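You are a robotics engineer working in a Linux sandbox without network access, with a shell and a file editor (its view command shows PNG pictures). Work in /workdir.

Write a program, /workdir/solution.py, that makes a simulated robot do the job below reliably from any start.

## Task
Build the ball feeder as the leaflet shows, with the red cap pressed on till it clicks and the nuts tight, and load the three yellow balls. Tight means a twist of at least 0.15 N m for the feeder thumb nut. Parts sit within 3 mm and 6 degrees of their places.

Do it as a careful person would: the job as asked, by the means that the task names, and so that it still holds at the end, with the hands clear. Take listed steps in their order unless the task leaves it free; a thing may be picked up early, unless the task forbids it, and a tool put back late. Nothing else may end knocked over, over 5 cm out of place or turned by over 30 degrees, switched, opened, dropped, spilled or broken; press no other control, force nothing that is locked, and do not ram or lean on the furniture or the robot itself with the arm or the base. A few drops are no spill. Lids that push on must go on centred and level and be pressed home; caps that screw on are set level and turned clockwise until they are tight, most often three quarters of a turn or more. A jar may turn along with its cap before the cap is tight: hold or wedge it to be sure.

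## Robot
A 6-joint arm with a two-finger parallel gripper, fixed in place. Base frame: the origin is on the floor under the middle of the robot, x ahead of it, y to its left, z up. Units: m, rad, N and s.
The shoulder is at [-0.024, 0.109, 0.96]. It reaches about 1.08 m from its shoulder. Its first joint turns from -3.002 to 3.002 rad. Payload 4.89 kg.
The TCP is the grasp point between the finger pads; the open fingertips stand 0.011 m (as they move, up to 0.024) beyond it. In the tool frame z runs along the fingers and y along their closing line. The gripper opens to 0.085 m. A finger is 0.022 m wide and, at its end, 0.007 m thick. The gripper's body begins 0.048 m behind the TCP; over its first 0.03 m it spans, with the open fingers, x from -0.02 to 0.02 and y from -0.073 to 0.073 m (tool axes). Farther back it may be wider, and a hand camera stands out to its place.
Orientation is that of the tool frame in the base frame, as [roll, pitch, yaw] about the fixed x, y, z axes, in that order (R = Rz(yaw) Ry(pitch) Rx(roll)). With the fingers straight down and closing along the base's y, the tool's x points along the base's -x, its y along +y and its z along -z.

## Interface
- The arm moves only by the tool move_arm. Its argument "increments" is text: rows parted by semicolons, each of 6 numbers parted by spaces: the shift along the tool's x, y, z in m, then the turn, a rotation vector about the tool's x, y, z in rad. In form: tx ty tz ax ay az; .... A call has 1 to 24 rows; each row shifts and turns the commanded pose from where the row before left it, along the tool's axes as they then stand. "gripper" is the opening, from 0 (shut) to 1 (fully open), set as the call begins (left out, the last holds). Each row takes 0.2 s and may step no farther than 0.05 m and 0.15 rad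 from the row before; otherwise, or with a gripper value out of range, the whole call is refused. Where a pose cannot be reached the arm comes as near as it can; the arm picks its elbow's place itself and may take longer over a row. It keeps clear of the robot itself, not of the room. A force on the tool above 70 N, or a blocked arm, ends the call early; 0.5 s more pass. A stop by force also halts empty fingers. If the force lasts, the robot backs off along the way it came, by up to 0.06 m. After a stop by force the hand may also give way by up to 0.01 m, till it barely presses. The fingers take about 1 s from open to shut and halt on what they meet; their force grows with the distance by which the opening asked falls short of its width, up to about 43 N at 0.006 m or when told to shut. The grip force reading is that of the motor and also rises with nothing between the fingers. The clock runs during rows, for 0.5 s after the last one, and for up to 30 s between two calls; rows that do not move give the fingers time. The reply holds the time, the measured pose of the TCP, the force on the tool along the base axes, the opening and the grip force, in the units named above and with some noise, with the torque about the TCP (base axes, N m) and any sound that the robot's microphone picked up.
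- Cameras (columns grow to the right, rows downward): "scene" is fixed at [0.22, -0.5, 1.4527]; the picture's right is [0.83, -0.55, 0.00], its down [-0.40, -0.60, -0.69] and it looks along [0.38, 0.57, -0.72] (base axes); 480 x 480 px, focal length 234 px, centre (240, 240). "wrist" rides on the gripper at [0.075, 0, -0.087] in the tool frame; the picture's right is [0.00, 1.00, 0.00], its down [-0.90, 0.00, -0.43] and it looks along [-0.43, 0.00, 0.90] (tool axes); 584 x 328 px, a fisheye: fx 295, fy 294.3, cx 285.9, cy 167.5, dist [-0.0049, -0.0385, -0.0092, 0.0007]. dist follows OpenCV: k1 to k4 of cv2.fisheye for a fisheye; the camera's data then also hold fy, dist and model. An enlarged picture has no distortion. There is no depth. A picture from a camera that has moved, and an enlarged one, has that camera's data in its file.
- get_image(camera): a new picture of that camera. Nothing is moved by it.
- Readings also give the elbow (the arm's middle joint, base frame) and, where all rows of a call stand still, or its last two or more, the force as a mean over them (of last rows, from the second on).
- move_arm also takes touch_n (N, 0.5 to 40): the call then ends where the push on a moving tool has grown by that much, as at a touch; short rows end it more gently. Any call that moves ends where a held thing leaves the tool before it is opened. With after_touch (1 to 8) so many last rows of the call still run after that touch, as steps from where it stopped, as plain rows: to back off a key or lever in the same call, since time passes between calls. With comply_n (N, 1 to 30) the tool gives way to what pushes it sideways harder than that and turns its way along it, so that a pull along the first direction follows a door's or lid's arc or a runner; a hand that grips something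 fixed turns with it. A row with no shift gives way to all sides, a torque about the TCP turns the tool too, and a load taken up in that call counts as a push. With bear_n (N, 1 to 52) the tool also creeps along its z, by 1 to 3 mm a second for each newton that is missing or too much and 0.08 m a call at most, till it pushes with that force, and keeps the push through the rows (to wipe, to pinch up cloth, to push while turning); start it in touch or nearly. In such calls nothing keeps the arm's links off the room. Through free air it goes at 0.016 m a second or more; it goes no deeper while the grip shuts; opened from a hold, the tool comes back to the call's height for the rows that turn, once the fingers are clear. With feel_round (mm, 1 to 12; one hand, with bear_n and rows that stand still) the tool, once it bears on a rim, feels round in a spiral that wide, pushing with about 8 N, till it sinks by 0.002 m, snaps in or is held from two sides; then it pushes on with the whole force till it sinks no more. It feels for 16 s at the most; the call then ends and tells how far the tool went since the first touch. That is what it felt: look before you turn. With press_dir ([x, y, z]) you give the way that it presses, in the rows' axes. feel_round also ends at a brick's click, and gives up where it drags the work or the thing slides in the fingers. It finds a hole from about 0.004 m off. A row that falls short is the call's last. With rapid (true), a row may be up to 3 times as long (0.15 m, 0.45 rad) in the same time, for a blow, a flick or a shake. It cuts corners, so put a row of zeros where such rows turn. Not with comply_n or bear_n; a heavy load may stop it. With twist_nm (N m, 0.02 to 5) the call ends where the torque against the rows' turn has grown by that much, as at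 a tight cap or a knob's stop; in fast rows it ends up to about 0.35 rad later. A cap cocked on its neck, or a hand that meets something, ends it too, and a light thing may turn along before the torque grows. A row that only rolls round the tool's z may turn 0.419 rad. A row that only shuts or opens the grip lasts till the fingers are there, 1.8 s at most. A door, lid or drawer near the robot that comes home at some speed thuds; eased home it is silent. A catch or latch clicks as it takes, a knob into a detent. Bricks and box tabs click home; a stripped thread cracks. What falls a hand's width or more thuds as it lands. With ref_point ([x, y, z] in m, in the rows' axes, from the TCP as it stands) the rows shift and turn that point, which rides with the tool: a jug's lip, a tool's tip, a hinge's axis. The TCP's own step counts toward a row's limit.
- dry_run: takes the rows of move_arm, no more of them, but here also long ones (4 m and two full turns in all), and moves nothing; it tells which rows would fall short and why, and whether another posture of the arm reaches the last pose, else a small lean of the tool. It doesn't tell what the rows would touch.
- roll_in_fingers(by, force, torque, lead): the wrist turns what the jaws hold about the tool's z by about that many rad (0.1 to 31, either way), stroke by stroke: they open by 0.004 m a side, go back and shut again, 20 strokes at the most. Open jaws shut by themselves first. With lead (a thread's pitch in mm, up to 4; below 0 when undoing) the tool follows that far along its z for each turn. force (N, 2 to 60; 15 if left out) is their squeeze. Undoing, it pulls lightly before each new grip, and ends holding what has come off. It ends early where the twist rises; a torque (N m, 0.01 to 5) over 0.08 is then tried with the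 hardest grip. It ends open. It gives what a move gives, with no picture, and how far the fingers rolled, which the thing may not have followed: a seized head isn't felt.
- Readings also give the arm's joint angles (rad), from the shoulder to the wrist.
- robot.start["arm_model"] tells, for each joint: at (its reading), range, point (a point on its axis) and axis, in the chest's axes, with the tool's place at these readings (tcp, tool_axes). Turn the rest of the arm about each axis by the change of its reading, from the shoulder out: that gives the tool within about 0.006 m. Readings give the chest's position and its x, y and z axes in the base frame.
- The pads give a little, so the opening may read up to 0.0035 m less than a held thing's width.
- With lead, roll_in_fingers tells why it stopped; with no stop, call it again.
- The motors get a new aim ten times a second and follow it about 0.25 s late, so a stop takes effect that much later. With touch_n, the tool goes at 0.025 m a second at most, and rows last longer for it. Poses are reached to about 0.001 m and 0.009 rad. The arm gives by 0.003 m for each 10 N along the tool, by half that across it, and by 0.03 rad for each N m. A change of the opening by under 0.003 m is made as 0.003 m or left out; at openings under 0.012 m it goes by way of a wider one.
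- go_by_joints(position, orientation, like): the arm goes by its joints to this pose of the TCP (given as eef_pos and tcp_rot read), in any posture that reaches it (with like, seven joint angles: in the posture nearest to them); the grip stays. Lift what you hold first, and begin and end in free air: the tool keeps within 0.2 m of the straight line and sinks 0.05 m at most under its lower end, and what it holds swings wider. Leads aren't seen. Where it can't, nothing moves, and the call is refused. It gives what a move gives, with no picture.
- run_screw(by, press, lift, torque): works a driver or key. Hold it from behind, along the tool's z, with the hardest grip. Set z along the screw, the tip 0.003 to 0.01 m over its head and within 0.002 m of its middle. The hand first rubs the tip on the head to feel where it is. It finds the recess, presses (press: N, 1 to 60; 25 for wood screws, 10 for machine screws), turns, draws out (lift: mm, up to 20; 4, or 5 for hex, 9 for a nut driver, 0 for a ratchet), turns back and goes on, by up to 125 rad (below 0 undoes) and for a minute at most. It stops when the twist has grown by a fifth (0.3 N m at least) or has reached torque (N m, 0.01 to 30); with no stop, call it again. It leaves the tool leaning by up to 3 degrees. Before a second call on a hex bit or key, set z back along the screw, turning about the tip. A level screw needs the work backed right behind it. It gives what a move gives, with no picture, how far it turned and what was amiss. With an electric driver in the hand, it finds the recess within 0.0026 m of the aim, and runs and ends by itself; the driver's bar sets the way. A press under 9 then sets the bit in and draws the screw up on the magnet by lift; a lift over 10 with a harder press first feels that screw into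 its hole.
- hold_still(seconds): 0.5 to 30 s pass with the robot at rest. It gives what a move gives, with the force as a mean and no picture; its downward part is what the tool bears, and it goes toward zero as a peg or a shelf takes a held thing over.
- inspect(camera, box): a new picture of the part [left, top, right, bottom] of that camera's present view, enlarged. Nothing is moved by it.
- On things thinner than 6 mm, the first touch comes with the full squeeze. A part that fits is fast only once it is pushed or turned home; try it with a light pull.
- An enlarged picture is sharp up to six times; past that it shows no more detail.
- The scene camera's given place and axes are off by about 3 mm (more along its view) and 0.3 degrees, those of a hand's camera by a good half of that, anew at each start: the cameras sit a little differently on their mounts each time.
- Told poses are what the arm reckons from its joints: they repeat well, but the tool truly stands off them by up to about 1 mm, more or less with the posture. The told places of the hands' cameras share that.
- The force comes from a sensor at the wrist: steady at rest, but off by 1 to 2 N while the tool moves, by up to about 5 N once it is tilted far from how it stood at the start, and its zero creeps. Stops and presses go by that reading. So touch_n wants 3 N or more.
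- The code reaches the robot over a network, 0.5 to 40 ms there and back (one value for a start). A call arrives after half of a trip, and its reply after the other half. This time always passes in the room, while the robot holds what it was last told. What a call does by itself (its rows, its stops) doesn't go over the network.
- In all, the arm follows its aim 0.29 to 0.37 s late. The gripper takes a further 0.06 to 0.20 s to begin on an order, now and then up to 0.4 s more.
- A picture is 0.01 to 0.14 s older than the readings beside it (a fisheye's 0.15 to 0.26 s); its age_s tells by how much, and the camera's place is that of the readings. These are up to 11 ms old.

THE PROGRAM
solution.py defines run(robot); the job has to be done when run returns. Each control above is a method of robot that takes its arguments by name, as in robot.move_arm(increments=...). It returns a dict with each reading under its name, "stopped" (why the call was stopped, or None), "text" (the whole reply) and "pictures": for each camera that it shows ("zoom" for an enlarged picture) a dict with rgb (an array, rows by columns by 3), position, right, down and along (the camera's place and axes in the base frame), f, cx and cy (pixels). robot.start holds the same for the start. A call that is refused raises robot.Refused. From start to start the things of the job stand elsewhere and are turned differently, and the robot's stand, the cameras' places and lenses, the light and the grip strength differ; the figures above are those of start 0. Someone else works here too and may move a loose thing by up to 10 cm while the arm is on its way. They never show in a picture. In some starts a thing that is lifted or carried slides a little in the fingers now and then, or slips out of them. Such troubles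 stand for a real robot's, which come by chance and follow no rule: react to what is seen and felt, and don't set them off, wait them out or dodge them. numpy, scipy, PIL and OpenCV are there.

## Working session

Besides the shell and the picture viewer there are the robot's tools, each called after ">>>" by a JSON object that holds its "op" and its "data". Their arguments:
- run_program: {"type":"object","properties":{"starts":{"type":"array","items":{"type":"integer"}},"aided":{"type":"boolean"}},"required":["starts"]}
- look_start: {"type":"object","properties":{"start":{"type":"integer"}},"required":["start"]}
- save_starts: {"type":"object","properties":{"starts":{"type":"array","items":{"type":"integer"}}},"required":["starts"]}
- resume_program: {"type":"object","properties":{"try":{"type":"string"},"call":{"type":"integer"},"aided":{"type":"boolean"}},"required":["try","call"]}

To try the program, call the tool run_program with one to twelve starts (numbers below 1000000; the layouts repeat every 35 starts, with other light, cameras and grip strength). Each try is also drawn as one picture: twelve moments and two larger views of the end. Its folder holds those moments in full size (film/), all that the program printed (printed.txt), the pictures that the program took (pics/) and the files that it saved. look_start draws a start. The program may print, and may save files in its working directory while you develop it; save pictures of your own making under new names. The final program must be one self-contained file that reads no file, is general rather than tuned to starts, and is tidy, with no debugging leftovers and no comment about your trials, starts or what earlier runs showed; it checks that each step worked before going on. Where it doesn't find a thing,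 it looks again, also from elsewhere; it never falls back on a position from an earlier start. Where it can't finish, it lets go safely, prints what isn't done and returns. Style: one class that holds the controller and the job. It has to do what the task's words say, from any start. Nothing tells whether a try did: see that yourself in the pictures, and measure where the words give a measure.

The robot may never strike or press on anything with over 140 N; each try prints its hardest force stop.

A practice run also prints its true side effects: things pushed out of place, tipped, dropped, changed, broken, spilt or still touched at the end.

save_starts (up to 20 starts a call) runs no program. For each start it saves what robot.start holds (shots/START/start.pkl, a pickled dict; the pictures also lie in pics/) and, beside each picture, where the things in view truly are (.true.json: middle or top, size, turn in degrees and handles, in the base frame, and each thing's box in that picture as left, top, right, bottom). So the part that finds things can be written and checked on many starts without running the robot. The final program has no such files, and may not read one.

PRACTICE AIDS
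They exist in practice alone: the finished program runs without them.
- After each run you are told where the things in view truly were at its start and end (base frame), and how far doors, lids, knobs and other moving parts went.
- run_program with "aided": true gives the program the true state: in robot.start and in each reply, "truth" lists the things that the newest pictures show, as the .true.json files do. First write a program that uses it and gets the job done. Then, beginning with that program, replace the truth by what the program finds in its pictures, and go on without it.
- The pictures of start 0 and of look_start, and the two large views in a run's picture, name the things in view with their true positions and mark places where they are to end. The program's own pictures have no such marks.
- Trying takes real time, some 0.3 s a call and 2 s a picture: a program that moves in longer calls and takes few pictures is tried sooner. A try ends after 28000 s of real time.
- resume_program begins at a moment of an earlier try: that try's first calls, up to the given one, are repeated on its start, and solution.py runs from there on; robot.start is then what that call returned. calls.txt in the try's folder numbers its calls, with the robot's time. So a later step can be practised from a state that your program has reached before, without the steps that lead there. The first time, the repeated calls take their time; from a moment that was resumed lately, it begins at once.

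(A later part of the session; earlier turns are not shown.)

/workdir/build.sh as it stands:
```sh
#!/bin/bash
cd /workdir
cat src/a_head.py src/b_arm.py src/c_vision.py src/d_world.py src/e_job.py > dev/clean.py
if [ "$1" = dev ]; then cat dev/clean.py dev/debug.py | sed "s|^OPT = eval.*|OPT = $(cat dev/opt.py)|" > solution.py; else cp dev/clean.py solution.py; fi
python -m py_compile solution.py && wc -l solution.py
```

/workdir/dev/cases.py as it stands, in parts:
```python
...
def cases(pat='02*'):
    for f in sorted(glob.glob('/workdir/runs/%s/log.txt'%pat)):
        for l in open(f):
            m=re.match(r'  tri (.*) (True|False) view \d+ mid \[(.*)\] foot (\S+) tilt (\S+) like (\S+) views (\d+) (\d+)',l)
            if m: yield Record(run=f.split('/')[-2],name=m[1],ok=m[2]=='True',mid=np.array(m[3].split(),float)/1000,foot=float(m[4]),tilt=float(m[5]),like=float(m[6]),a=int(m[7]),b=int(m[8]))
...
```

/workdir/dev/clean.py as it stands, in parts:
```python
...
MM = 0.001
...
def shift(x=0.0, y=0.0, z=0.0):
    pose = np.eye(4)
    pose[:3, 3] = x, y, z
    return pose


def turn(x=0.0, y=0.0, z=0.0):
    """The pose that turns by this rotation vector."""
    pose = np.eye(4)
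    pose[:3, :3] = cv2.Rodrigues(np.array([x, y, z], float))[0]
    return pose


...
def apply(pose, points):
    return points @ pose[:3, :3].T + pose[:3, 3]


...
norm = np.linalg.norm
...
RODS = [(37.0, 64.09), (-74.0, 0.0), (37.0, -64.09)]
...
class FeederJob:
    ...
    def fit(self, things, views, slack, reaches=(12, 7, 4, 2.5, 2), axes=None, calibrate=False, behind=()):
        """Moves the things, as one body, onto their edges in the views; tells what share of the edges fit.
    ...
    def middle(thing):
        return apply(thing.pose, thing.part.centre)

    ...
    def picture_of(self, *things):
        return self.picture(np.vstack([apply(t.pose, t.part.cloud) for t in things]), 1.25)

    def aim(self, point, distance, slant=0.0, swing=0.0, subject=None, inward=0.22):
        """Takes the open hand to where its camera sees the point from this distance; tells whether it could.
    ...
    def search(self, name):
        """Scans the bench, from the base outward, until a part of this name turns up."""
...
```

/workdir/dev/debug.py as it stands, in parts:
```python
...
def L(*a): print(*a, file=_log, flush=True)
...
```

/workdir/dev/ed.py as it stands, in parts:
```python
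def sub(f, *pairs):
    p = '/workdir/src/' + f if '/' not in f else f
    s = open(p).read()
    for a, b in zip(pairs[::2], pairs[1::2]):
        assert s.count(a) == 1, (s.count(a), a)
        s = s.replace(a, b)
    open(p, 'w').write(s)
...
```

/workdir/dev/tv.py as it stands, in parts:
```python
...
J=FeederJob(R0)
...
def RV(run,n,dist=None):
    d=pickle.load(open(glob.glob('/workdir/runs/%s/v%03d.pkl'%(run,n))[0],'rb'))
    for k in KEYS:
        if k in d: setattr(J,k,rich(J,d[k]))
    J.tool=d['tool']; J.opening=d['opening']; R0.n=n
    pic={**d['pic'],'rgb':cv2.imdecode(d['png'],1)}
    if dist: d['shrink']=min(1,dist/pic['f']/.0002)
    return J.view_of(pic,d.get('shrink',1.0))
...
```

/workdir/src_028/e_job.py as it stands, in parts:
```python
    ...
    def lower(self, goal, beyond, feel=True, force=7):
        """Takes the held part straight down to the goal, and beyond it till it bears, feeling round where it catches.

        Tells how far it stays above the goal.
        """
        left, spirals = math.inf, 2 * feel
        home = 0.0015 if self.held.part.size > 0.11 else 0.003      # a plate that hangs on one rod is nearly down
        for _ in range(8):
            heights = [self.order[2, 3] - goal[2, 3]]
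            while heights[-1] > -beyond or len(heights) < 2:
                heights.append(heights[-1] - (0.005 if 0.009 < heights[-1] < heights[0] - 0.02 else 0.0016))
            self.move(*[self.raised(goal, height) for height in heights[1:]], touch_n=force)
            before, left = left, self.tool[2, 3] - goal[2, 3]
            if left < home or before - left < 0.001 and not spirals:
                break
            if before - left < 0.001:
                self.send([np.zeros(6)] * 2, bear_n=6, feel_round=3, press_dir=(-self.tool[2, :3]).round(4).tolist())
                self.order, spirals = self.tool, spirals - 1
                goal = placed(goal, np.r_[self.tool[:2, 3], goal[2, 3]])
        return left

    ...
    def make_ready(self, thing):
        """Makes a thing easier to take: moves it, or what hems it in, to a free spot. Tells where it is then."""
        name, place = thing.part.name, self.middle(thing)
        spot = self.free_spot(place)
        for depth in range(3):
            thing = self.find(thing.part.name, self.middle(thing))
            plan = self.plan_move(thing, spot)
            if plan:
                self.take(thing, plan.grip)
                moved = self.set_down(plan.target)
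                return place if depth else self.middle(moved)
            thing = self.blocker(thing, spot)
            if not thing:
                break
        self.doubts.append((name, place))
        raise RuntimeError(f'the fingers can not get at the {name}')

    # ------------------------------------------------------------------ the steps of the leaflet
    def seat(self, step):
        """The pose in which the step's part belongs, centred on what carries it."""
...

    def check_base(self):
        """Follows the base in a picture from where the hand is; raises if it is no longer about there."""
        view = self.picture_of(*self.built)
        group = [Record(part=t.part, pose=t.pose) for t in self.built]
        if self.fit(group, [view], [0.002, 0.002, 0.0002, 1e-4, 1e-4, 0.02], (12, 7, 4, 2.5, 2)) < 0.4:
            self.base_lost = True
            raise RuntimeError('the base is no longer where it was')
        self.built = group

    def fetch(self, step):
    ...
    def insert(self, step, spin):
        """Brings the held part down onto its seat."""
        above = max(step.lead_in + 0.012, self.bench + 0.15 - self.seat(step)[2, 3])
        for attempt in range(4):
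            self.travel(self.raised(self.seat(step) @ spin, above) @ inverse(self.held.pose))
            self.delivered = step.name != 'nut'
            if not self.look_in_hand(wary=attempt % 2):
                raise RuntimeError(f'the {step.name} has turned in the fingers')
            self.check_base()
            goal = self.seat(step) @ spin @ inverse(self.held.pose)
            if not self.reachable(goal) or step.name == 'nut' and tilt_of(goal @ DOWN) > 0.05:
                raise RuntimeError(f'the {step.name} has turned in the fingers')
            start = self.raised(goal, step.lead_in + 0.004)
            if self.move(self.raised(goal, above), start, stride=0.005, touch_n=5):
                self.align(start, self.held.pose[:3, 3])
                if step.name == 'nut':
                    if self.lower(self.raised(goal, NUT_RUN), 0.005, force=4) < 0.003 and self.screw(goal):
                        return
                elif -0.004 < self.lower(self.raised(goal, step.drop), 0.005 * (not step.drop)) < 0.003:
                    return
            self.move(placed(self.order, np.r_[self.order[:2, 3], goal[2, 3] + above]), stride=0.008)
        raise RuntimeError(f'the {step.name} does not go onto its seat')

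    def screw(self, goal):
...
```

```bash
cd /workdir && python3 - <<'E'
import re,glob
for f in sorted(glob.glob('runs/02[68]_*/log.txt')+glob.glob('runs/030_*/log.txt')):
    step=None;prev=None;L=open(f).read().split('\n')
    if 'start124' in f: L=L[:525]
    for i,l in enumerate(L):
        if l.startswith('STEP'): step=' '.join(l.split()[1:4])
        m=re.search(r' t(\d+) .* p=\[([^\]]*)\]',l)
        if m:
            p=[float(x) for x in m[2].split()];t=int(m[1])
            if 'feel_round' in l:
                w=re.search(r"touch': (\[.*\])",l)
                print(f.split('/')[1],step,'dt',t-pt,'d',[round(a-b,1) for a,b in zip(p,prev)],w and w[1], l.split(' g=')[1][3:70] if 'stopped' in l else '')
            prev,pt=p,t
E
```

```text
026_start21 8 short spacer dt 8 d [-0.6, 0.5, -47.7] [-0.0006, 0.0004, -0.0473] stopped in row 2: it sank and bears again, or is held from two side
026_start21 9 short spacer dt 9 d [-0.9, 0.4, -47.4] [-0.001, 0.0002, -0.0473] stopped in row 2: it sank and bears again, or is held from two side
026_start21 11 top deck dt 4 d [-0.3, 0.1, -5.3] [-0.0003, 0.0003, -0.0053] stopped in row 2: it sank and bears again, or is held from two side
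026_start23 4 long spacer dt 9 d [-0.6, 0.4, -73.7] [-0.0006, 0.0003, -0.0738] 
026_start23 10 short spacer dt 7 d [-1.0, 0.3, -47.5] [-0.0006, 0.0004, -0.0472] stopped in row 2: it sank and bears again, or is held from two side
026_start23 11 top deck dt 7 d [-1.0, -1.1, -3.2] [-0.0012, -0.0011, -0.0032] stopped in row 2: it sank and bears again, or is held from two side
026_start24 9 short spacer dt 6 d [-0.4, -0.3, -47.5] [-0.0005, -0.0003, -0.0473] stopped in row 2: it sank and bears again, or is held from two side
026_start24 11 top deck dt 5 d [-0.5, -0.8, -5.3] [-0.0005, -0.001, -0.0054] stopped in row 2: it sank and bears again, or is held from two side
026_start25 2 long spacer dt 10 d [-0.6, -0.7, -79.8] [-0.0006, -0.0007, -0.0799] 
026_start25 9 short spacer dt 7 d [-0.4, -0.5, -47.2] [-0.0005, -0.0006, -0.0473] stopped in row 2: it sank and bears again, or is held from two side
026_start25 10 short spacer dt 8 d [-0.6, -0.8, -47.6] [-0.0005, -0.0007, -0.0473] stopped in row 2: it sank and bears again, or is held from two side
026_start25 11 top deck dt 6 d [1.1, 0.4, -2.7] [0.0011, 0.0006, -0.0027] stopped in row 2: it sank and bears again, or is held from two side
026_start27 2 long spacer dt 11 d [-0.5, -0.4, -80.4] [-0.0008, -0.0004, -0.0804] 
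026_start27 3 long spacer dt 11 d [-1.0, -0.2, -80.3] [-0.0009, -0.0003, -0.0803] 
026_start27 4 long spacer dt 10 d [-0.7, 0.3, -80.2] [-0.0008, 0.0003, -0.08] 
026_start27 5 lower deck dt 8 d [0.1, 0.5, -52.4] [-0.0003, 0.0006, -0.0522] stopped in row 2: it sank and bears again, or is held from two side
026_start27 8 short spacer dt 9 d [-1.0, -1.2, -47.5] [-0.0009, -0.0005, 0.0] stopped in row 2: it sank and bears again, or is held from two side
026_start27 11 top deck dt 8 d [-0.6, 1.1, -4.6] [-0.0007, 0.0008, -0.0046] stopped in row 2: it sank and bears again, or is held from two side
026_start27 13 nut after dt 3 d [-0.7, -0.1, -5.7] [-0.0009, -0.0002, -0.0056] stopped in row 2: it sank and bears again, or is held from two side
026_start27 14 nut after dt 4 d [-1.8, -0.4, -6.7] [-0.0014, -0.0006, -0.0065] stopped in row 2: it sank and bears again, or is held from two side
026_start29 3 long spacer dt 13 d [-0.5, -0.2, -79.5] None 
026_start29 11 top deck dt 7 d [0.4, -0.8, -11.3] [0.0004, -0.0008, -0.0115] stopped in row 2: it sank and bears again, or is held from two side
026_start32 5 lower deck dt 7 d [0.4, -0.5, -52.7] [0.0003, -0.0007, -0.0516] stopped in row 2: it sank and bears again, or is held from two side
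026_start32 14 nut after dt 6 d [0.3, -0.3, -5.8] [-0.0001, -0.0001, -0.0002] stopped in row 2: it sank and bears again, or is held from two side
028_start33 2 long spacer dt 9 d [0.3, 1.3, -79.7] [0.0001, 0.0014, -0.0798] 
028_start33 8 short spacer dt 7 d [1.0, 0.0, -47.3] [0.001, 0.0001, -0.0474] stopped in row 2: it sank and bears again, or is held from two side
028_start34 2 long spacer dt 10 d [-0.6, 1.0, -80.2] [-0.0008, 0.0007, -0.08] 
028_start34 3 long spacer dt 10 d [-1.4, 0.7, -80.3] [-0.0013, 0.0008, -0.0801] 
028_start34 4 long spacer dt 9 d [0.6, 0.7, -80.2] [0.0006, 0.0007, -0.0803] 
028_start34 5 lower deck dt 7 d [0.0, 0.1, -52.4] [0.0001, 0.0003, -0.0524] stopped in row 2: it sank and bears again, or is held from two side
028_start34 9 short spacer dt 8 d [-0.5, -0.2, -47.0] [-0.0007, -0.0002, -0.0473] stopped in row 2: it sank and bears again, or is held from two side
028_start34 14 nut after dt 5 d [-0.6, 0.0, -5.9] [-0.0001, 0.0, 0.0] stopped in row 2: it sank and bears again, or is held from two side
028_start39 2 long spacer dt 11 d [0.1, -0.7, -80.4] [-0.0002, -0.0007, -0.0801] 
028_start39 5 lower deck dt 6 d [-0.8, -1.1, -0.2] [-0.0009, -0.001, -0.0001] stopped in row 2: it sank and bears again, or is held from two side
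028_start39 5 lower deck dt 17 d [-1.8, 0.4, -1.6] [-0.0015, 0.0006, -0.0012] 
028_start39 8 short spacer dt 8 d [-0.6, 0.4, -47.4] [-0.0005, 0.0003, -0.0474] stopped in row 2: it sank and bears again, or is held from two side
028_start39 10 short spacer dt 12 d [-0.7, -0.6, -43.3] None 
028_start39 11 top deck dt 7 d [-0.9, 0.4, -2.3] [-0.0009, 0.0005, -0.0017] stopped in row 2: it sank and bears again, or is held from two side
028_start39 12 nut after dt 4 d [-1.4, -0.8, -6.1] [-0.0013, -0.0011, -0.0064] stopped in row 2: it sank and bears again, or is held from two side
028_start40 10 short spacer dt 7 d [-0.3, 0.1, -47.4] [-0.0005, 0.0002, -0.0473] stopped in row 2: it sank and bears again, or is held from two side
028_start40 14 nut after dt 6 d [-1.0, -0.1, -6.2] [-0.0002, -0.0001, -0.0001] stopped in row 2: it sank and bears again, or is held from two side
028_start43 4 long spacer dt 9 d [0.4, -1.0, -80.2] [0.0003, -0.0009, -0.0802] 
028_start43 8 short spacer dt 6 d [0.6, 0.3, -47.1] [0.0004, 0.0002, -0.0473] stopped in row 2: it sank and bears again, or is held from two side
028_start43 10 short spacer dt 7 d [0.6, -0.2, -47.4] [0.0007, -0.0003, -0.0474] stopped in row 2: it sank and bears again, or is held from two side
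028_start43 11 top deck dt 6 d [-1.0, -1.0, -3.1] [-0.0009, -0.0008, -0.0032] stopped in row 2: it sank and bears again, or is held from two side
028_start57 1 motor after dt 18 d [0.8, 0.6, -5.5] [0.0011, 0.0005, -0.0053] 
028_start57 4 long spacer dt 10 d [-0.5, -0.6, -80.5] [-0.0006, -0.0004, -0.0804] 
028_start57 5 lower deck dt 7 d [1.1, -0.6, -50.8] [0.0011, -0.0006, -0.0508] stopped in row 2: it sank and bears again, or is held from two side
028_start57 8 short spacer dt 7 d [-0.3, 0.7, -47.3] [-0.0002, 0.0006, -0.0473] stopped in row 2: it sank and bears again, or is held from two side
028_start57 11 top deck dt 5 d [-1.3, -0.1, -5.4] [-0.001, -0.0001, -0.0054] stopped in row 2: it sank and bears again, or is held from two side
028_start57 14 nut after dt 5 d [-0.9, 0.1, -5.4] [-0.0002, -0.0001, 0.0] stopped in row 2: it sank and bears again, or is held from two side
028_start59 3 long spacer dt 13 d [-0.1, -0.3, -80.0] None 
028_start59 10 short spacer dt 7 d [0.0, -0.6, -47.8] [-0.0001, -0.0005, -0.0474] stopped in row 2: it sank and bears again, or is held from two side
028_start59 12 nut after dt 6 d [-0.2, -0.3, -5.8] [-0.0003, -0.0002, -0.0001] stopped in row 2: it sank and bears again, or is held from two side
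028_start59 14 nut after dt 4 d [-1.8, 0.6, -6.4] [-0.0018, 0.0006, -0.0064] stopped in row 2: it sank and bears again, or is held from two side
028_start64 2 long spacer dt 9 d [0.3, -0.3, -80.2] [0.0004, 0.0, -0.08] 
028_start64 8 short spacer dt 7 d [0.7, -1.0, -47.4] [0.001, -0.0011, -0.0473] stopped in row 2: it sank and bears again, or is held from two side
028_start64 9 short spacer dt 7 d [-0.3, 0.5, -47.3] [-0.0003, 0.0006, -0.0474] stopped in row 2: it sank and bears again, or is held from two side
028_start64 10 short spacer dt 7 d [-0.3, -0.2, -47.5] [-0.0001, -0.0005, -0.0474] stopped in row 2: it sank and bears again, or is held from two side
028_start64 11 top deck dt 7 d [-1.4, -1.2, -2.9] [-0.0012, -0.0012, -0.0028] stopped in row 2: it sank and bears again, or is held from two side
028_start64 14 nut after dt 2 d [-0.8, -0.5, -5.8] [-0.0008, -0.0002, -0.0056] stopped in row 2: it sank and bears again, or is held from two side
030_start106 2 long spacer dt 10 d [-0.8, 0.6, -80.1] [-0.0006, 0.0007, -0.08] 
030_start106 5 lower deck dt 10 d [-0.3, 1.3, -64.9] [-0.0002, 0.0015, -0.063] stopped in row 2: it sank and bears again, or is held from two side
030_start106 9 short spacer dt 7 d [-0.3, 1.4, -47.5] [-0.0003, 0.0011, -0.0474] stopped in row 2: it sank and bears again, or is held from two side
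030_start108 4 long spacer dt 10 d [0.4, 0.3, -59.7] [0.0009, 0.0006, -0.0594] 
030_start108 9 short spacer dt 15 d [0.6, 1.5, -47.8] [0.0006, 0.001, -0.0001] stopped in row 2: it sank and bears again, or is held from two side
030_start112 8 short spacer dt 7 d [0.2, 0.0, -47.4] [0.0002, -0.0003, -0.0473] stopped in row 2: it sank and bears again, or is held from two side
030_start116 2 long spacer dt 10 d [0.1, -0.2, -80.1] [0.0001, -0.0004, -0.0802] 
030_start116 4 long spacer dt 10 d [-0.1, -0.1, -77.1] [-0.0001, 0.0, -0.0771] 
030_start116 8 short spacer dt 8 d [0.1, -0.7, -47.1] [0.0002, -0.0006, -0.0474] stopped in row 2: it sank and bears again, or is held from two side
030_start119 8 short spacer dt 8 d [-0.2, 0.0, -47.6] [-0.0004, 0.0001, -0.0474] stopped in row 2: it sank and bears again, or is held from two side
030_start119 13 nut after dt 4 d [-1.4, 0.5, -6.6] [-0.0014, 0.0006, -0.0065] stopped in row 2: it sank and bears again, or is held from two side
030_start123 2 long spacer dt 10 d [-0.7, 0.8, -80.4] [-0.0007, 0.0009, -0.0801] 
030_start123 3 long spacer dt 13 d [-0.7, 0.4, -60.0] None 
030_start124 2 long spacer dt 10 d [1.8, -0.2, -80.7] [0.0005, -0.0002, -0.0685] 
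030_start124 3 long spacer dt 10 d [-0.9, 0.9, -80.2] [-0.0009, 0.001, -0.0802] 
030_start124 4 long spacer dt 6 d [1.4, 1.2, -11.8] [0.0014, 0.0014, -0.012] stopped in row 2: it sank and bears again, or is held from two side
030_start124 4 long spacer dt 10 d [0.1, 0.3, -80.4] [0.0004, 0.0004, -0.0801] 
030_start124 5 lower deck dt 9 d [-0.3, 1.2, -63.4] [0.0, 0.0014, -0.0634] stopped in row 2: it sank and bears again, or is held from two side
030_start124 6 pocket disc dt 6 d [-2.0, 0.8, -18.5] [-0.0021, 0.0009, -0.0185] stopped in row 2: it sank and bears again, or is held from two side
030_start124 7 cap after dt 8 d [-1.6, 2.2, -5.6] [-0.0019, 0.0023, -0.0053] stopped in row 2: it sank and bears again, or is held from two side
030_start124 8 short spacer dt 10 d [-0.8, 2.0, -59.5] [-0.0008, 0.0021, -0.0593] stopped in row 2: it sank and bears again, or is held from two side
030_start124 9 short spacer dt 7 d [-0.8, 0.3, -47.5] [-0.0006, 0.0002, -0.0473] stopped in row 2: it sank and bears again, or is held from two side
030_start124 10 short spacer dt 9 d [-0.4, 1.1, -47.5] [-0.0004, 0.001, -0.0473] stopped in row 2: it sank and bears again, or is held from two side
030_start124 11 top deck dt 8 d [-0.8, -1.1, -3.0] [-0.001, -0.001, -0.003] stopped in row 2: it sank and bears again, or is held from two side
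030_start124 12 nut after dt 17 d [-8.8, -0.8, -6.0] [-0.0084, -0.0006, -0.0002] 
030_start45 4 long spacer dt 12 d [-0.3, 0.6, -80.5] None 
030_start45 9 short spacer dt 8 d [-0.8, -0.7, -47.2] [-0.0008, -0.0005, -0.0474] stopped in row 2: it sank and bears again, or is held from two side
030_start45 14 nut after dt 3 d [-0.3, -0.1, -6.1] [-0.0005, -0.0001, -0.0057] stopped in row 2: it sank and bears again, or is held from two side
```

```bash
cd /workdir && python3 - <<'E'
import sys; sys.path.insert(0,'dev')
from ed import *
sub('src/e_job.py',
"""            before, left = left, self.tool[2, 3] - goal[2, 3]
            if left < home""",
"""            before, left, force = left, self.tool[2, 3] - goal[2, 3], 8 if feel else force
            if left < home""",
'''    def check_base(self):
        """Follows the base in a picture from where the hand is; raises if it is no longer about there."""
        view = self.picture_of(*self.built)
        group = [Record(part=t.part, pose=t.pose) for t in self.built]
        if self.fit(group, [view], [0.002, 0.002, 0.0002, 1e-4, 1e-4, 0.02], (12, 7, 4, 2.5, 2)) < 0.4:
            self.base_lost = True
            raise RuntimeError('the base is no longer where it was')
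        self.built = group
''',
'''    def check_base(self, *extras):
        """Follows the base, with any extras on it, in a picture from where the hand is; raises if it isn't about there."""
        view = self.picture_of(*self.built)
        group = [Record(part=t.part, pose=t.pose) for t in (*self.built, *extras)]
        if self.fit(group, [view], [0.002, 0.002, 0.0002, 1e-4, 1e-4, 0.02], (12, 7, 4, 2.5, 2)) < 0.4:
            self.base_lost = True
            raise RuntimeError('the base is no longer where it was')
        self.built = group[:len(self.built)]
''',
"""        if not thing:
            raise RuntimeError(f'the {step.name} is not to be seen on its seat')
""",
"""        if not thing:
            self.aim(self.middle(self.built[0]), 0.4)
            self.check_base(Record(part=self.parts[step.name], pose=self.seat(step)))
            raise RuntimeError(f'the {step.name} is not to be seen on its seat')
""")
E
cat dev/ed.py; cat dev/opt.py; ./build.sh dev; cat > /tmp/t1.py <<'E'
exec(open('/workdir/dev/cases.py').read())
rng=np.random.default_rng(0)
for run,ns in (('030_start106',(362,369,375,382,388)),):
  for n in ns:
    v=RV(run,n); built=J.built
    c=J.middle(built[0])
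    ref=[Record(part=t.part,pose=t.pose) for t in built]; s0=J.fit(ref,[v],[0.002,0.002,0.0002,1e-4,1e-4,0.02])
    for d in (0.005,0.008,0.012):
        out=[]
        for k in range(6):
            a=rng.uniform(0,6.28); M=shift(*c)@shift(d*math.cos(a),d*math.sin(a))@turn(z=rng.normal()*d*4)@shift(*-c)
            g=[Record(part=t.part,pose=M@t.pose) for t in built]
            s=J.fit(g,[v],[0.002,0.002,0.0002,1e-4,1e-4,0.02]); out.append('%.2f/%.1f'%(s,1000*norm((g[0].pose-ref[0].pose)[:3,3])))
        print(n,'%.2f'%s0,'mm/px %.2f'%(1000*norm(c-v.told[:3,3])/v.f),d,out)
E
python3 /tmp/t1.py
```

```text
def sub(f, *pairs):
    p = '/workdir/src/' + f if '/' not in f else f
    s = open(p).read()
    for a, b in zip(pairs[::2], pairs[1::2]):
        assert s.count(a) == 1, (s.count(a), a)
        s = s.replace(a, b)
    open(p, 'w').write(s)
def method(f, name, new):
    import re
    p = '/workdir/src/' + f if '/' not in f else f; s = open(p).read()
    m = re.search(r'^(    @staticmethod\n)?    def %s\(.*?(?=^    (def |@|# --)|^def |\Z)' % name, s, re.S | re.M); assert m, name
    tail = '\n' if m.group(0).endswith('\n\n') and new else ''
    if m.group(0).endswith('\n\n\n') and new: tail = '\n\n'
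    open(p, 'w').write(s[:m.start()] + new + tail + s[m.end():])
dict()
1827 solution.py
362 0.75 mm/px 0.52 0.005 ['0.74/0.1', '0.56/0.9', '0.61/0.6', '0.68/0.3', '0.57/0.8', '0.59/0.6']
362 0.75 mm/px 0.52 0.008 ['0.33/5.9', '0.32/6.4', '0.31/6.2', '0.36/5.7', '0.33/6.1', '0.34/6.6']
362 0.75 mm/px 0.52 0.012 ['0.25/10.7', '0.23/12.9', '0.28/11.6', '0.29/11.6', '0.24/11.6', '0.23/11.1']
369 0.74 mm/px 0.51 0.005 ['0.70/0.4', '0.44/1.7', '0.60/0.9', '0.67/0.5', '0.68/0.5', '0.48/0.9']
369 0.74 mm/px 0.51 0.008 ['0.35/6.1', '0.31/6.3', '0.31/6.1', '0.31/6.2', '0.37/5.8', '0.29/6.0']
369 0.74 mm/px 0.51 0.012 ['0.24/11.3', '0.18/11.2', '0.23/11.3', '0.22/10.9', '0.23/11.4', '0.24/11.2']
375 0.75 mm/px 0.52 0.005 ['0.42/1.9', '0.42/2.0', '0.44/2.1', '0.73/0.1', '0.55/1.0', '0.46/1.5']
375 0.75 mm/px 0.52 0.008 ['0.36/5.2', '0.30/6.5', '0.34/6.1', '0.33/5.7', '0.36/5.5', '0.33/6.4']
375 0.75 mm/px 0.52 0.012 ['0.25/11.2', '0.27/11.2', '0.23/11.5', '0.24/11.5', '0.25/12.2', '0.25/10.7']
382 0.70 mm/px 0.51 0.005 ['0.38/2.4', '0.44/1.3', '0.49/1.2', '0.39/2.0', '0.42/1.9', '0.39/2.5']
382 0.70 mm/px 0.51 0.008 ['0.26/6.3', '0.28/6.4', '0.32/5.9', '0.25/7.5', '0.31/6.4', '0.27/7.2']
382 0.70 mm/px 0.51 0.012 ['0.21/12.1', '0.21/11.4', '0.23/11.9', '0.24/12.7', '0.23/10.9', '0.23/12.3']
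388 0.71 mm/px 0.51 0.005 ['0.71/0.2', '0.70/0.4', '0.48/1.2', '0.57/0.8', '0.68/0.4', '0.42/2.1']
388 0.71 mm/px 0.51 0.008 ['0.26/6.9', '0.25/6.5', '0.27/6.2', '0.30/6.5', '0.31/5.9', '0.31/6.2']
388 0.71 mm/px 0.51 0.012 ['0.25/12.3', '0.22/11.3', '0.24/11.5', '0.24/11.8', '0.24/11.1', '0.23/11.6']
```

```bash
cd /workdir && cat > /tmp/t1.py <<'E'
exec(open('/workdir/dev/cases.py').read())
rng=np.random.default_rng(0)
V=[]
for f in sorted(glob.glob('/workdir/runs/028_*/d*check_base*')+glob.glob('/workdir/runs/030_start1[01]*/d*check_base*')):
    V.append((f.split('/')[-2],int(f.split('/')[-1][1:].split('_')[0])))
V=V[::5]; print(len(V))
cfg={'old':([0.002,0.002,0.0002,1e-4,1e-4,0.02],(12,7,4,2.5,2)),'new':([0.005,0.005,0.0002,1e-4,1e-4,0.04],(20,12,7,4,2.5,2)),'new2':([0.01,0.01,0.0002,1e-4,1e-4,0.05],(24,16,11,7,4,2.5,2))}
res=collections.defaultdict(list)
for run,n in V:
    v=RV(run,n); built=J.built; c=J.middle(built[0])
    ref=[Record(part=t.part,pose=t.pose) for t in built]; s0=J.fit(ref,[v],*cfg['old'])
    for d in (0,0.003,0.006,0.01):
        a=rng.uniform(0,6.28); M=shift(*c)@shift(d*math.cos(a),d*math.sin(a))@turn(z=rng.normal()*d*4)@shift(*-c)
        for k,cf in cfg.items():
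            g=[Record(part=t.part,pose=M@t.pose) for t in built]
            s=J.fit(g,[v],*cf); rods=np.array([(*r,100) for r in RODS])*MM
            res[k,d].append((s,1000*norm(apply(g[0].pose,rods)-apply(ref[0].pose,rods),axis=1).max()))
for (k,d),r in sorted(res.items()):
    r=np.array(r); acc=r[:,0]>=0.4
    print(k,d,'accepted',acc.sum(),'of',len(r),'bad accepted(>0.7)',(acc&(r[:,1]>0.7)).sum(),'err pct',np.percentile(r[acc,1],[50,90,100]) if acc.any() else '', 'min share',r[:,0].min())
E
time python3 /tmp/t1.py
```

```text
50
new 0 accepted 50 of 50 bad accepted(>0.7) 0 err pct [0.01 0.02 0.04] min share 0.5552747845649719
new 0.003 accepted 50 of 50 bad accepted(>0.7) 0 err pct [0.01 0.03 0.22] min share 0.5473756194114685
new 0.006 accepted 49 of 50 bad accepted(>0.7) 5 err pct [0.02 0.18 5.15] min share 0.33722350001335144
new 0.01 accepted 38 of 50 bad accepted(>0.7) 22 err pct [ 4.93  9.09 16.78] min share 0.2546820342540741
new2 0 accepted 50 of 50 bad accepted(>0.7) 0 err pct [0.01 0.02 0.03] min share 0.5602048635482788
new2 0.003 accepted 50 of 50 bad accepted(>0.7) 0 err pct [0.01 0.02 0.06] min share 0.5545636415481567
new2 0.006 accepted 49 of 50 bad accepted(>0.7) 2 err pct [0.01 0.04 3.68] min share 0.3625817894935608
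new2 0.01 accepted 47 of 50 bad accepted(>0.7) 9 err pct [ 0.02  3.76 17.19] min share 0.3091611862182617
old 0 accepted 50 of 50 bad accepted(>0.7) 0 err pct [0. 0. 0.] min share 0.5560532212257385
old 0.003 accepted 50 of 50 bad accepted(>0.7) 1 err pct [0.02 0.06 4.98] min share 0.5525879859924316
old 0.006 accepted 41 of 50 bad accepted(>0.7) 20 err pct [0.27 5.67 8.09] min share 0.32895591855049133
old 0.01 accepted 17 of 50 bad accepted(>0.7) 17 err pct [ 8.69 13.   15.97] min share 0.23729310929775238
real	2m19.682s
user	2m19.092s
sys	0m0.478s
```

```bash
cd /workdir && python3 - <<'E'
import sys; sys.path.insert(0,'dev')
from ed import *
sub('e_job.py',
"[0.002, 0.002, 0.0002, 1e-4, 1e-4, 0.02], (12, 7, 4, 2.5, 2)) < 0.4","[0.01, 0.01, 0.0002, 1e-4, 1e-4, 0.05], (24, 16, 11, 7, 4, 2.5, 2)) < 0.4",
"""        raise RuntimeError(f'the {step.name} does not go onto its seat')
""","""        self.base_lost = True
        raise RuntimeError(f'the {step.name} does not go onto its seat')
""")
E
./build.sh dev; grep -h "fit check_base" runs/02[468]_*/log.txt runs/030_*/log.txt | awk '{print $7}' | sort | uniq -c | head -12; timeout 500 python3 dev/mock.py 2>&1 | tail -5
```

```text
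1828 solution.py
      1 0.56
      2 0.64
      1 0.65
      2 0.67
      5 0.68
      2 0.69
      6 0.70
      7 0.71
      8 0.72
     19 0.73
     17 0.74
     15 0.75
  File "<string>", line 1677, in build
  File "<string>", line 1742, in <lambda>
  File "<string>", line 1798, in _
  File "<string>", line 1654, in fit_part
RuntimeError: the ball is not to be seen on its seat
```

```bash
cd /workdir && sed -i 's/(24, 16, 11, 7, 4, 2.5, 2)) < 0.4:/(24, 16, 11, 7, 4, 2.5, 2)) < 0.45:/' src/e_job.py && ./build.sh dev && grep -n "0.45:" src/e_job.py; df -h /workdir | tail -1; du -sh runs; free -g | head -2
```

```text
1828 solution.py
163:            if self.firmness(grip, self.tool @ shift(z=-MM)) < 0.45:
360:        if self.fit(group, [view], [0.01, 0.01, 0.0002, 1e-4, 1e-4, 0.05], (24, 16, 11, 7, 4, 2.5, 2)) < 0.45:
/dev/vda        252G   11G   71G  14% /
9.1G	runs
               total        used        free      shared  buff/cache   available
Mem:               3           0           3           0           0           3
```

>>> {"op": "run_program", "data": {"starts": [140,142,146,149,152,153,156,157]}}

```text
start 140: the program ran to its end; ended at 1509 s after 582 calls; force stops 0; side effects: none; picture: runs/031_start140/film.png
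truly, at the start (base frame, m): feeder base middle [0.605, 0.154, 0.809], turned -96.0 degrees; gear motor middle [0.678, 0.539, 0.801], turned -78.0 degrees; ball chute middle [0.491, -0.094, 0.764], turned 94.0 degrees; lower deck middle [0.508, 0.365, 0.757], turned -90.0 degrees; pocket disc middle [0.47, 0.55, 0.757], turned 149.0 degrees; top deck middle [0.688, 0.364, 0.756], turned -90.0 degrees; long spacer middle [0.686, 0.0, 0.779], turned -90.0 degrees; short spacer middle [0.498, -0.012, 0.769], turned 150.0 degrees; feeder ball middle [0.51, -0.24, 0.768], turned -90.0 degrees; long spacer middle [0.686, -0.05, 0.779], turned -90.0 degrees; short spacer middle [0.471, 0.047, 0.747], turned -164.0 degrees; feeder ball middle [0.584, -0.24, 0.768], turned -90.0 degrees; long spacer middle [0.686, -0.1, 0.779], turned -90.0 degrees; short spacer middle [0.551, -0.029, 0.769], turned 43.0 degrees; feeder ball middle [0.718, -0.253, 0.768], turned 44.0 degrees; feeder tube middle [0.683, -0.168, 0.788], turned -90.0 degrees
truly, at the end (base frame, m): feeder base middle [0.604, 0.154, 0.809], turned -96.0 degrees; ball chute middle [0.552, 0.159, 0.768], turned -96.0 degrees; lower deck middle [0.605, 0.161, 0.823], turned -96.0 degrees; pocket disc middle [0.604, 0.153, 0.842], turned 84.0 degrees; top deck middle [0.605, 0.162, 0.869], turned -96.0 degrees; feeder ball middle [0.599, 0.113, 0.919], turned -120.0 degrees; feeder tube middle [0.6, 0.114, 0.906], turned -81.0 degrees; loading collar middle [0.601, 0.113, 0.949], turned -20.0 degrees; feeder thumb nut middle [0.537, 0.123, 0.874], turned 152.0 degrees; feeder thumb nut middle [0.664, 0.11, 0.874], turned 87.0 degrees; feeder thumb nut middle [0.612, 0.227, 0.874], turned -105.0 degrees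; shaft cap middle [0.604, 0.154, 0.858], turned 88.0 degrees; feeder parts board middle [0.598, -0.12, 0.75], turned -90.0 degrees; ball feeder leaflet middle [0.915, 0.163, 0.873], turned -98.0 degrees
The feeder is built and loaded.

start 142: the program ran to its end; ended at 1448 s after 589 calls; force stops 0; side effects: none; picture: runs/031_start142/film.png
truly, at the start (base frame, m): feeder base middle [0.617, 0.15, 0.809], turned -93.0 degrees; gear motor middle [0.714, 0.516, 0.801], turned -42.0 degrees; ball chute middle [0.506, -0.106, 0.764], turned -90.0 degrees; lower deck middle [0.514, 0.375, 0.757], turned -93.0 degrees; pocket disc middle [0.51, 0.552, 0.757], turned 96.0 degrees; top deck middle [0.694, 0.366, 0.756], turned -93.0 degrees; long spacer middle [0.68, -0.008, 0.779], turned -90.0 degrees; short spacer middle [0.696, -0.233, 0.769], turned -160.0 degrees; feeder ball middle [0.477, -0.219, 0.768], turned -80.0 degrees; long spacer middle [0.681, -0.058, 0.779], turned -90.0 degrees; short spacer middle [0.625, -0.058, 0.769], turned -90.0 degrees; feeder ball middle [0.551, -0.251, 0.768], turned 23.0 degrees; long spacer middle [0.681, -0.108, 0.779], turned -90.0 degrees; short spacer middle [0.625, -0.108, 0.769], turned -90.0 degrees; feeder ball middle [0.653, -0.248, 0.768], turned -90.0 degrees; feeder tube middle [0.685, -0.172, 0.788], turned 160.0 degrees
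truly, at the end (base frame, m): feeder base middle [0.617, 0.15, 0.809], turned -93.0 degrees; gear motor middle [0.617, 0.15, 0.805], turned -93.0 degrees; ball chute middle [0.564, 0.152, 0.768], turned -92.0 degrees; lower deck middle [0.617, 0.158, 0.823], turned -92.0 degrees; pocket disc middle [0.617, 0.15, 0.842], turned 87.0 degrees; top deck middle [0.617, 0.158, 0.869], turned -92.0 degrees; feeder ball middle [0.616, 0.109, 0.879], turned 173.0 degrees; long spacer middle [0.552, 0.116, 0.783], turned -81.0 degrees; short spacer middle [0.551, 0.116, 0.84], turned -87.0 degrees; long spacer middle [0.68, 0.11, 0.783], turned -28.0 degrees; feeder ball middle [0.615, 0.111, 0.919], turned -136.0 degrees; feeder tube middle [0.616, 0.11, 0.906], turned 159.0 degrees; loading collar middle [0.615, 0.11, 0.949], turned -12.0 degrees; feeder thumb nut middle [0.679, 0.11, 0.874], turned 158.0 degrees; feeder thumb nut middle [0.62, 0.224, 0.874], turned -32.0 degrees; feeder thumb nut middle [0.551, 0.116, 0.874], turned -35.0 degrees
The feeder is built and loaded.

start 146: the program ran to its end; ended at 1501 s after 594 calls; force stops 0; side effects: none; picture: runs/031_start146/film.png
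truly, at the start (base frame, m): feeder base middle [0.762, 0.144, 0.809], turned -95.0 degrees; gear motor middle [0.808, 0.543, 0.801], turned 93.0 degrees; ball chute middle [0.661, -0.098, 0.764], turned -90.0 degrees; lower deck middle [0.652, 0.368, 0.757], turned -91.0 degrees; pocket disc middle [0.657, 0.544, 0.757], turned -71.0 degrees; top deck middle [0.832, 0.364, 0.756], turned -91.0 degrees; long spacer middle [0.836, 0.0, 0.779], turned -90.0 degrees; feeder ball middle [0.653, -0.178, 0.768], turned 79.0 degrees; short spacer middle [0.804, -0.076, 0.769], turned -38.0 degrees; feeder ball middle [0.764, -0.239, 0.768], turned -176.0 degrees; long spacer middle [0.836, -0.1, 0.779], turned -90.0 degrees; feeder ball middle [0.845, -0.253, 0.768], turned -129.0 degrees; feeder tube middle [0.833, -0.168, 0.788], turned -90.0 degrees; loading collar middle [0.743, -0.172, 0.761], turned -90.0 degrees; feeder thumb nut middle [0.615, -0.017, 0.751], turned -79.0 degrees; feeder thumb nut middle [0.694, -0.012, 0.756], turned 55.0 degrees
truly, at the end (base frame, m): feeder base middle [0.762, 0.145, 0.809], turned -96.0 degrees; ball chute middle [0.709, 0.15, 0.768], turned -95.0 degrees; lower deck middle [0.763, 0.153, 0.823], turned -95.0 degrees; pocket disc middle [0.762, 0.145, 0.842], turned -95.0 degrees; top deck middle [0.763, 0.152, 0.869], turned -96.0 degrees; feeder ball middle [0.757, 0.104, 0.919], turned 127.0 degrees; long spacer middle [0.694, 0.114, 0.783], turned -35.0 degrees; feeder ball middle [0.759, 0.106, 0.879], turned 164.0 degrees; feeder tube middle [0.758, 0.105, 0.906], turned -79.0 degrees; loading collar middle [0.758, 0.105, 0.949], turned -44.0 degrees; feeder thumb nut middle [0.694, 0.114, 0.874], turned 65.0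 degrees; feeder thumb nut middle [0.769, 0.219, 0.874], turned 20.0 degrees; feeder thumb nut middle [0.822, 0.102, 0.874], turned -59.0 degrees; shaft cap middle [0.762, 0.145, 0.858], turned -42.0 degrees; feeder parts board middle [0.748, -0.12, 0.75], turned -90.0 degrees; ball feeder leaflet middle [1.085, 0.16, 0.873], turned -81.0 degrees
Trying again: the cap slipped out of the fingers.
The feeder is built and loaded.

start 149: the program ran to its end; ended at 2596 s after 1116 calls; force stops 0; side effects: feeder ball0 on the floor; picture: runs/031_start149/film.png
truly, at the start (base frame, m): feeder base middle [0.788, 0.209, 0.809], turned -90.0 degrees; gear motor middle [0.795, 0.58, 0.801], turned -78.0 degrees; ball chute middle [0.655, -0.086, 0.764], turned -75.0 degrees; lower deck middle [0.66, 0.41, 0.757], turned -87.0 degrees; pocket disc middle [0.62, 0.585, 0.757], turned -66.0 degrees; top deck middle [0.84, 0.419, 0.756], turned -87.0 degrees; feeder ball middle [0.748, 0.052, 0.768], turned -6.0 degrees; short spacer middle [0.642, -0.006, 0.769], turned 179.0 degrees; feeder ball middle [0.749, -0.193, 0.768], turned -87.0 degrees; long spacer middle [0.843, -0.047, 0.779], turned -87.0 degrees; short spacer middle [0.693, -0.012, 0.769], turned -75.0 degrees; feeder ball middle [0.822, -0.189, 0.768], turned -87.0 degrees; feeder tube middle [0.904, -0.053, 0.784], turned -103.0 degrees; loading collar middle [0.754, -0.124, 0.761], turned -87.0 degrees; feeder thumb nut middle [0.628, 0.063, 0.756], turned 65.0 degrees
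truly, at the end (base frame, m): feeder base middle [0.788, 0.21, 0.809], turned -91.0 degrees; ball chute middle [0.735, 0.21, 0.768], turned -90.0 degrees; lower deck middle [0.788, 0.217, 0.823], turned -91.0 degrees; pocket disc middle [0.788, 0.21, 0.842], turned -91.0 degrees; top deck middle [0.788, 0.218, 0.869], turned -91.0 degrees; loading collar middle [0.787, 0.168, 0.949], turned -11.0 degrees; feeder plate board middle [0.746, 0.494, 0.744], turned -87.0 degrees; green plug middle [0.752, 0.816, 0.746], turned -90.0 degrees; green lead middle [0.664, 0.861, 0.743]; green plug middle [0.752, 0.904, 0.746], turned -90.0 degrees; yellow plug middle [0.753, 0.951, 0.746], turned -90.0 degrees
Trying again: the lower deck slipped out of the fingers.
Trying again: the tube slipped out of the fingers.
Trying again: the ball slipped out of the fingers.
Trying again: no ball is to be seen.
Trying again: no ball is to be seen.
Trying again: no ball is to be seen.
Trying again: no ball is to be seen.
Trying again: no ball is to be seen.
Trying again: no ball is to be seen.
Trying again: no ball is to be seen.
Giving up: no ball is to be seen. Not fitted: ball.

start 152: the program ran to its end; ended at 1489 s after 575 calls; force stops 0; side effects: none; picture: runs/031_start152/film.png
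truly, at the start (base frame, m): feeder base middle [0.659, 0.097, 0.809], turned -13.0 degrees; gear motor middle [0.753, 0.45, 0.801], turned 94.0 degrees; ball chute middle [0.59, -0.208, 0.764], turned -133.0 degrees; lower deck middle [0.603, 0.308, 0.757], turned -90.0 degrees; pocket disc middle [0.633, 0.499, 0.757], turned 85.0 degrees; top deck middle [0.783, 0.307, 0.756], turned -90.0 degrees; long spacer middle [0.802, -0.074, 0.779], turned -96.0 degrees; short spacer middle [0.724, -0.3, 0.769], turned 139.0 degrees; feeder ball middle [0.571, -0.292, 0.768], turned 166.0 degrees; long spacer middle [0.797, -0.124, 0.779], turned -96.0 degrees; short spacer middle [0.739, -0.135, 0.769], turned 106.0 degrees; feeder ball middle [0.676, -0.303, 0.768], turned -96.0 degrees; long spacer middle [0.792, -0.174, 0.779], turned -96.0 degrees; short spacer middle [0.758, -0.178, 0.769], turned 50.0 degrees; feeder ball middle [0.784, -0.272, 0.768], turned 2.0 degrees; feeder tube middle [0.849, -0.207, 0.784], turned -111.0 degrees
truly, at the end (base frame, m): feeder base middle [0.659, 0.097, 0.809], turned -13.0 degrees; ball chute middle [0.647, 0.045, 0.768], turned -13.0 degrees; lower deck middle [0.651, 0.099, 0.823], turned -13.0 degrees; pocket disc middle [0.659, 0.097, 0.842], turned 78.0 degrees; top deck middle [0.651, 0.099, 0.869], turned -13.0 degrees; long spacer middle [0.587, 0.114, 0.783], turned -87.0 degrees; feeder ball middle [0.699, 0.089, 0.918], turned -167.0 degrees; short spacer middle [0.709, 0.151, 0.84], turned 154.0 degrees; long spacer middle [0.709, 0.151, 0.783], turned -78.0 degrees; short spacer middle [0.587, 0.113, 0.84], turned 56.0 degrees; feeder ball middle [0.699, 0.086, 0.879], turned 46.0 degrees; feeder tube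 middle [0.699, 0.088, 0.906], turned -103.0 degrees; loading collar middle [0.698, 0.088, 0.949], turned -40.0 degrees; feeder thumb nut middle [0.709, 0.151, 0.874], turned -111.0 degrees; feeder thumb nut middle [0.681, 0.026, 0.874], turned 88.0 degrees; feeder thumb nut middle [0.587, 0.114, 0.874], turned 3.0 degrees
The feeder is built and loaded.

start 153: the program ran to its end; ended at 1455 s after 569 calls; force stops 0; side effects: none; picture: runs/031_start153/film.png
truly, at the start (base frame, m): feeder base middle [0.793, 0.152, 0.809], turned -91.0 degrees; gear motor middle [0.83, 0.541, 0.801], turned -92.0 degrees; ball chute middle [0.669, -0.106, 0.764], turned -88.0 degrees; lower deck middle [0.665, 0.354, 0.757], turned -90.0 degrees; pocket disc middle [0.697, 0.544, 0.757], turned -69.0 degrees; top deck middle [0.845, 0.353, 0.756], turned -90.0 degrees; long spacer middle [0.842, -0.004, 0.779], turned -89.0 degrees; feeder ball middle [0.634, -0.186, 0.768], turned -110.0 degrees; long spacer middle [0.843, -0.054, 0.779], turned -89.0 degrees; short spacer middle [0.693, -0.203, 0.769], turned -112.0 degrees; feeder ball middle [0.746, -0.246, 0.768], turned -89.0 degrees; long spacer middle [0.844, -0.104, 0.779], turned -89.0 degrees; feeder ball middle [0.82, -0.244, 0.768], turned -89.0 degrees; feeder tube middle [0.843, -0.172, 0.788], turned -89.0 degrees; loading collar middle [0.753, -0.178, 0.761], turned -89.0 degrees
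truly, at the end (base frame, m): feeder base middle [0.793, 0.152, 0.809], turned -92.0 degrees; ball chute middle [0.74, 0.153, 0.768], turned -92.0 degrees; lower deck middle [0.793, 0.16, 0.823], turned -92.0 degrees; pocket disc middle [0.792, 0.153, 0.842], turned -92.0 degrees; top deck middle [0.793, 0.16, 0.869], turned -91.0 degrees; feeder ball middle [0.792, 0.114, 0.919], turned -136.0 degrees; feeder tube middle [0.792, 0.113, 0.906], turned -69.0 degrees; loading collar middle [0.792, 0.113, 0.949], turned -15.0 degrees; feeder thumb nut middle [0.856, 0.113, 0.874], turned 61.0 degrees; feeder thumb nut middle [0.727, 0.117, 0.874], turned 93.0 degrees; feeder thumb nut middle [0.795, 0.226, 0.874], turned 13.0 degrees; shaft cap middle [0.792, 0.153, 0.858], turned -163.0 degrees; ball feeder leaflet middle [1.072, 0.219, 0.873], turned -94.0 degrees; feeder parts board middle [0.757, -0.126, 0.75], turned -89.0 degrees
The feeder is built and loaded.

start 156: the program ran to its end; ended at 1490 s after 591 calls; force stops 0; side effects: none; picture: runs/031_start156/film.png
truly, at the start (base frame, m): feeder base middle [0.666, 0.238, 0.809], turned 1.0 degrees; gear motor middle [0.69, 0.594, 0.801], turned -86.0 degrees; ball chute middle [0.561, 0.002, 0.764], turned -90.0 degrees; lower deck middle [0.568, 0.46, 0.757], turned -90.0 degrees; pocket disc middle [0.537, 0.635, 0.757], turned 22.0 degrees; top deck middle [0.76, 0.432, 0.756], turned -177.0 degrees; long spacer middle [0.736, 0.1, 0.779], turned -90.0 degrees; short spacer middle [0.665, 0.024, 0.769], turned 66.0 degrees; feeder ball middle [0.581, -0.111, 0.768], turned 115.0 degrees; long spacer middle [0.736, 0.05, 0.779], turned -90.0 degrees; short spacer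 middle [0.648, 0.088, 0.769], turned 125.0 degrees; feeder ball middle [0.634, -0.14, 0.768], turned -90.0 degrees; long spacer middle [0.736, 0.0, 0.779], turned -90.0 degrees; short spacer middle [0.704, -0.014, 0.769], turned -142.0 degrees; feeder ball middle [0.708, -0.14, 0.768], turned -90.0 degrees; feeder tube middle [0.795, -0.065, 0.784], turned 42.0 degrees
truly, at the end (base frame, m): feeder base middle [0.666, 0.238, 0.809], turned 1.0 degrees; gear motor middle [0.667, 0.238, 0.805], turned -89.0 degrees; ball chute middle [0.667, 0.185, 0.768], turned 1.0 degrees; lower deck middle [0.658, 0.238, 0.823], turned 1.0 degrees; pocket disc middle [0.667, 0.238, 0.842], turned 1.0 degrees; top deck middle [0.658, 0.238, 0.869], turned 1.0 degrees; feeder ball middle [0.706, 0.238, 0.879], turned 131.0 degrees; feeder ball middle [0.706, 0.24, 0.919], turned -86.0 degrees; long spacer middle [0.592, 0.237, 0.783], turned -102.0 degrees; feeder tube middle [0.706, 0.239, 0.906], turned 41.0 degrees; loading collar middle [0.706, 0.239, 0.949], turned 7.0 degrees; feeder thumb nut middle [0.592, 0.237, 0.874], turned -107.0 degrees; feeder thumb nut middle [0.704, 0.175, 0.874], turned -24.0 degrees; feeder thumb nut middle [0.702, 0.303, 0.874], turned 107.0 degrees; shaft cap middle [0.667, 0.238, 0.858], turned 169.0 degrees; ball feeder leaflet middle [0.985, 0.167, 0.873], turned -82.0 degrees
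The feeder is built and loaded.

start 157: the program ran to its end; ended at 1763 s after 721 calls; force stops 0; side effects: none; picture: runs/031_start157/film.png
truly, at the start (base frame, m): feeder base middle [0.784, 0.154, 0.809], turned -84.0 degrees; gear motor middle [0.808, 0.547, 0.801], turned 152.0 degrees; ball chute middle [0.661, -0.098, 0.764], turned -90.0 degrees; lower deck middle [0.656, 0.357, 0.757], turned -179.0 degrees; pocket disc middle [0.68, 0.534, 0.757], turned 110.0 degrees; top deck middle [0.848, 0.36, 0.756], turned -90.0 degrees; long spacer middle [0.836, 0.0, 0.779], turned -90.0 degrees; short spacer middle [0.625, -0.027, 0.769], turned -105.0 degrees; feeder ball middle [0.632, -0.178, 0.768], turned -12.0 degrees; long spacer middle [0.836, -0.05, 0.779], turned -90.0 degrees; short spacer middle [0.78, -0.05, 0.769], turned -90.0 degrees; feeder ball middle [0.734, -0.24, 0.768], turned -90.0 degrees; long spacer middle [0.836, -0.1, 0.779], turned -90.0 degrees; short spacer middle [0.686, -0.206, 0.769], turned -26.0 degrees; feeder ball middle [0.872, -0.174, 0.768], turned 111.0 degrees; feeder tube middle [0.895, -0.059, 0.784], turned -160.0 degrees
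truly, at the end (base frame, m): feeder base middle [0.784, 0.154, 0.809], turned -84.0 degrees; ball chute middle [0.731, 0.149, 0.768], turned -84.0 degrees; lower deck middle [0.783, 0.162, 0.823], turned -84.0 degrees; pocket disc middle [0.784, 0.154, 0.842], turned 96.0 degrees; top deck middle [0.783, 0.162, 0.869], turned -84.0 degrees; long spacer middle [0.724, 0.111, 0.783], turned -97.0 degrees; short spacer middle [0.724, 0.111, 0.84], turned -51.0 degrees; feeder ball middle [0.787, 0.116, 0.879], turned -50.0 degrees; long spacer middle [0.777, 0.228, 0.783], turned -87.0 degrees; short spacer middle [0.777, 0.228, 0.84], turned -17.0 degrees; feeder ball middle [0.788, 0.113, 0.919], turned 70.0 degrees; feeder tube middle [0.788, 0.114, 0.906], turned -158.0 degrees; loading collar middle [0.787, 0.114, 0.949], turned -144.0 degrees; feeder thumb nut middle [0.724, 0.111, 0.874], turned 139.0 degrees; feeder thumb nut middle [0.851, 0.124, 0.874], turned -34.0 degrees; feeder thumb nut middle [0.777, 0.228, 0.874], turned -103.0 degrees
Trying again: the base is no longer where it was.
The feeder is built and loaded.
```

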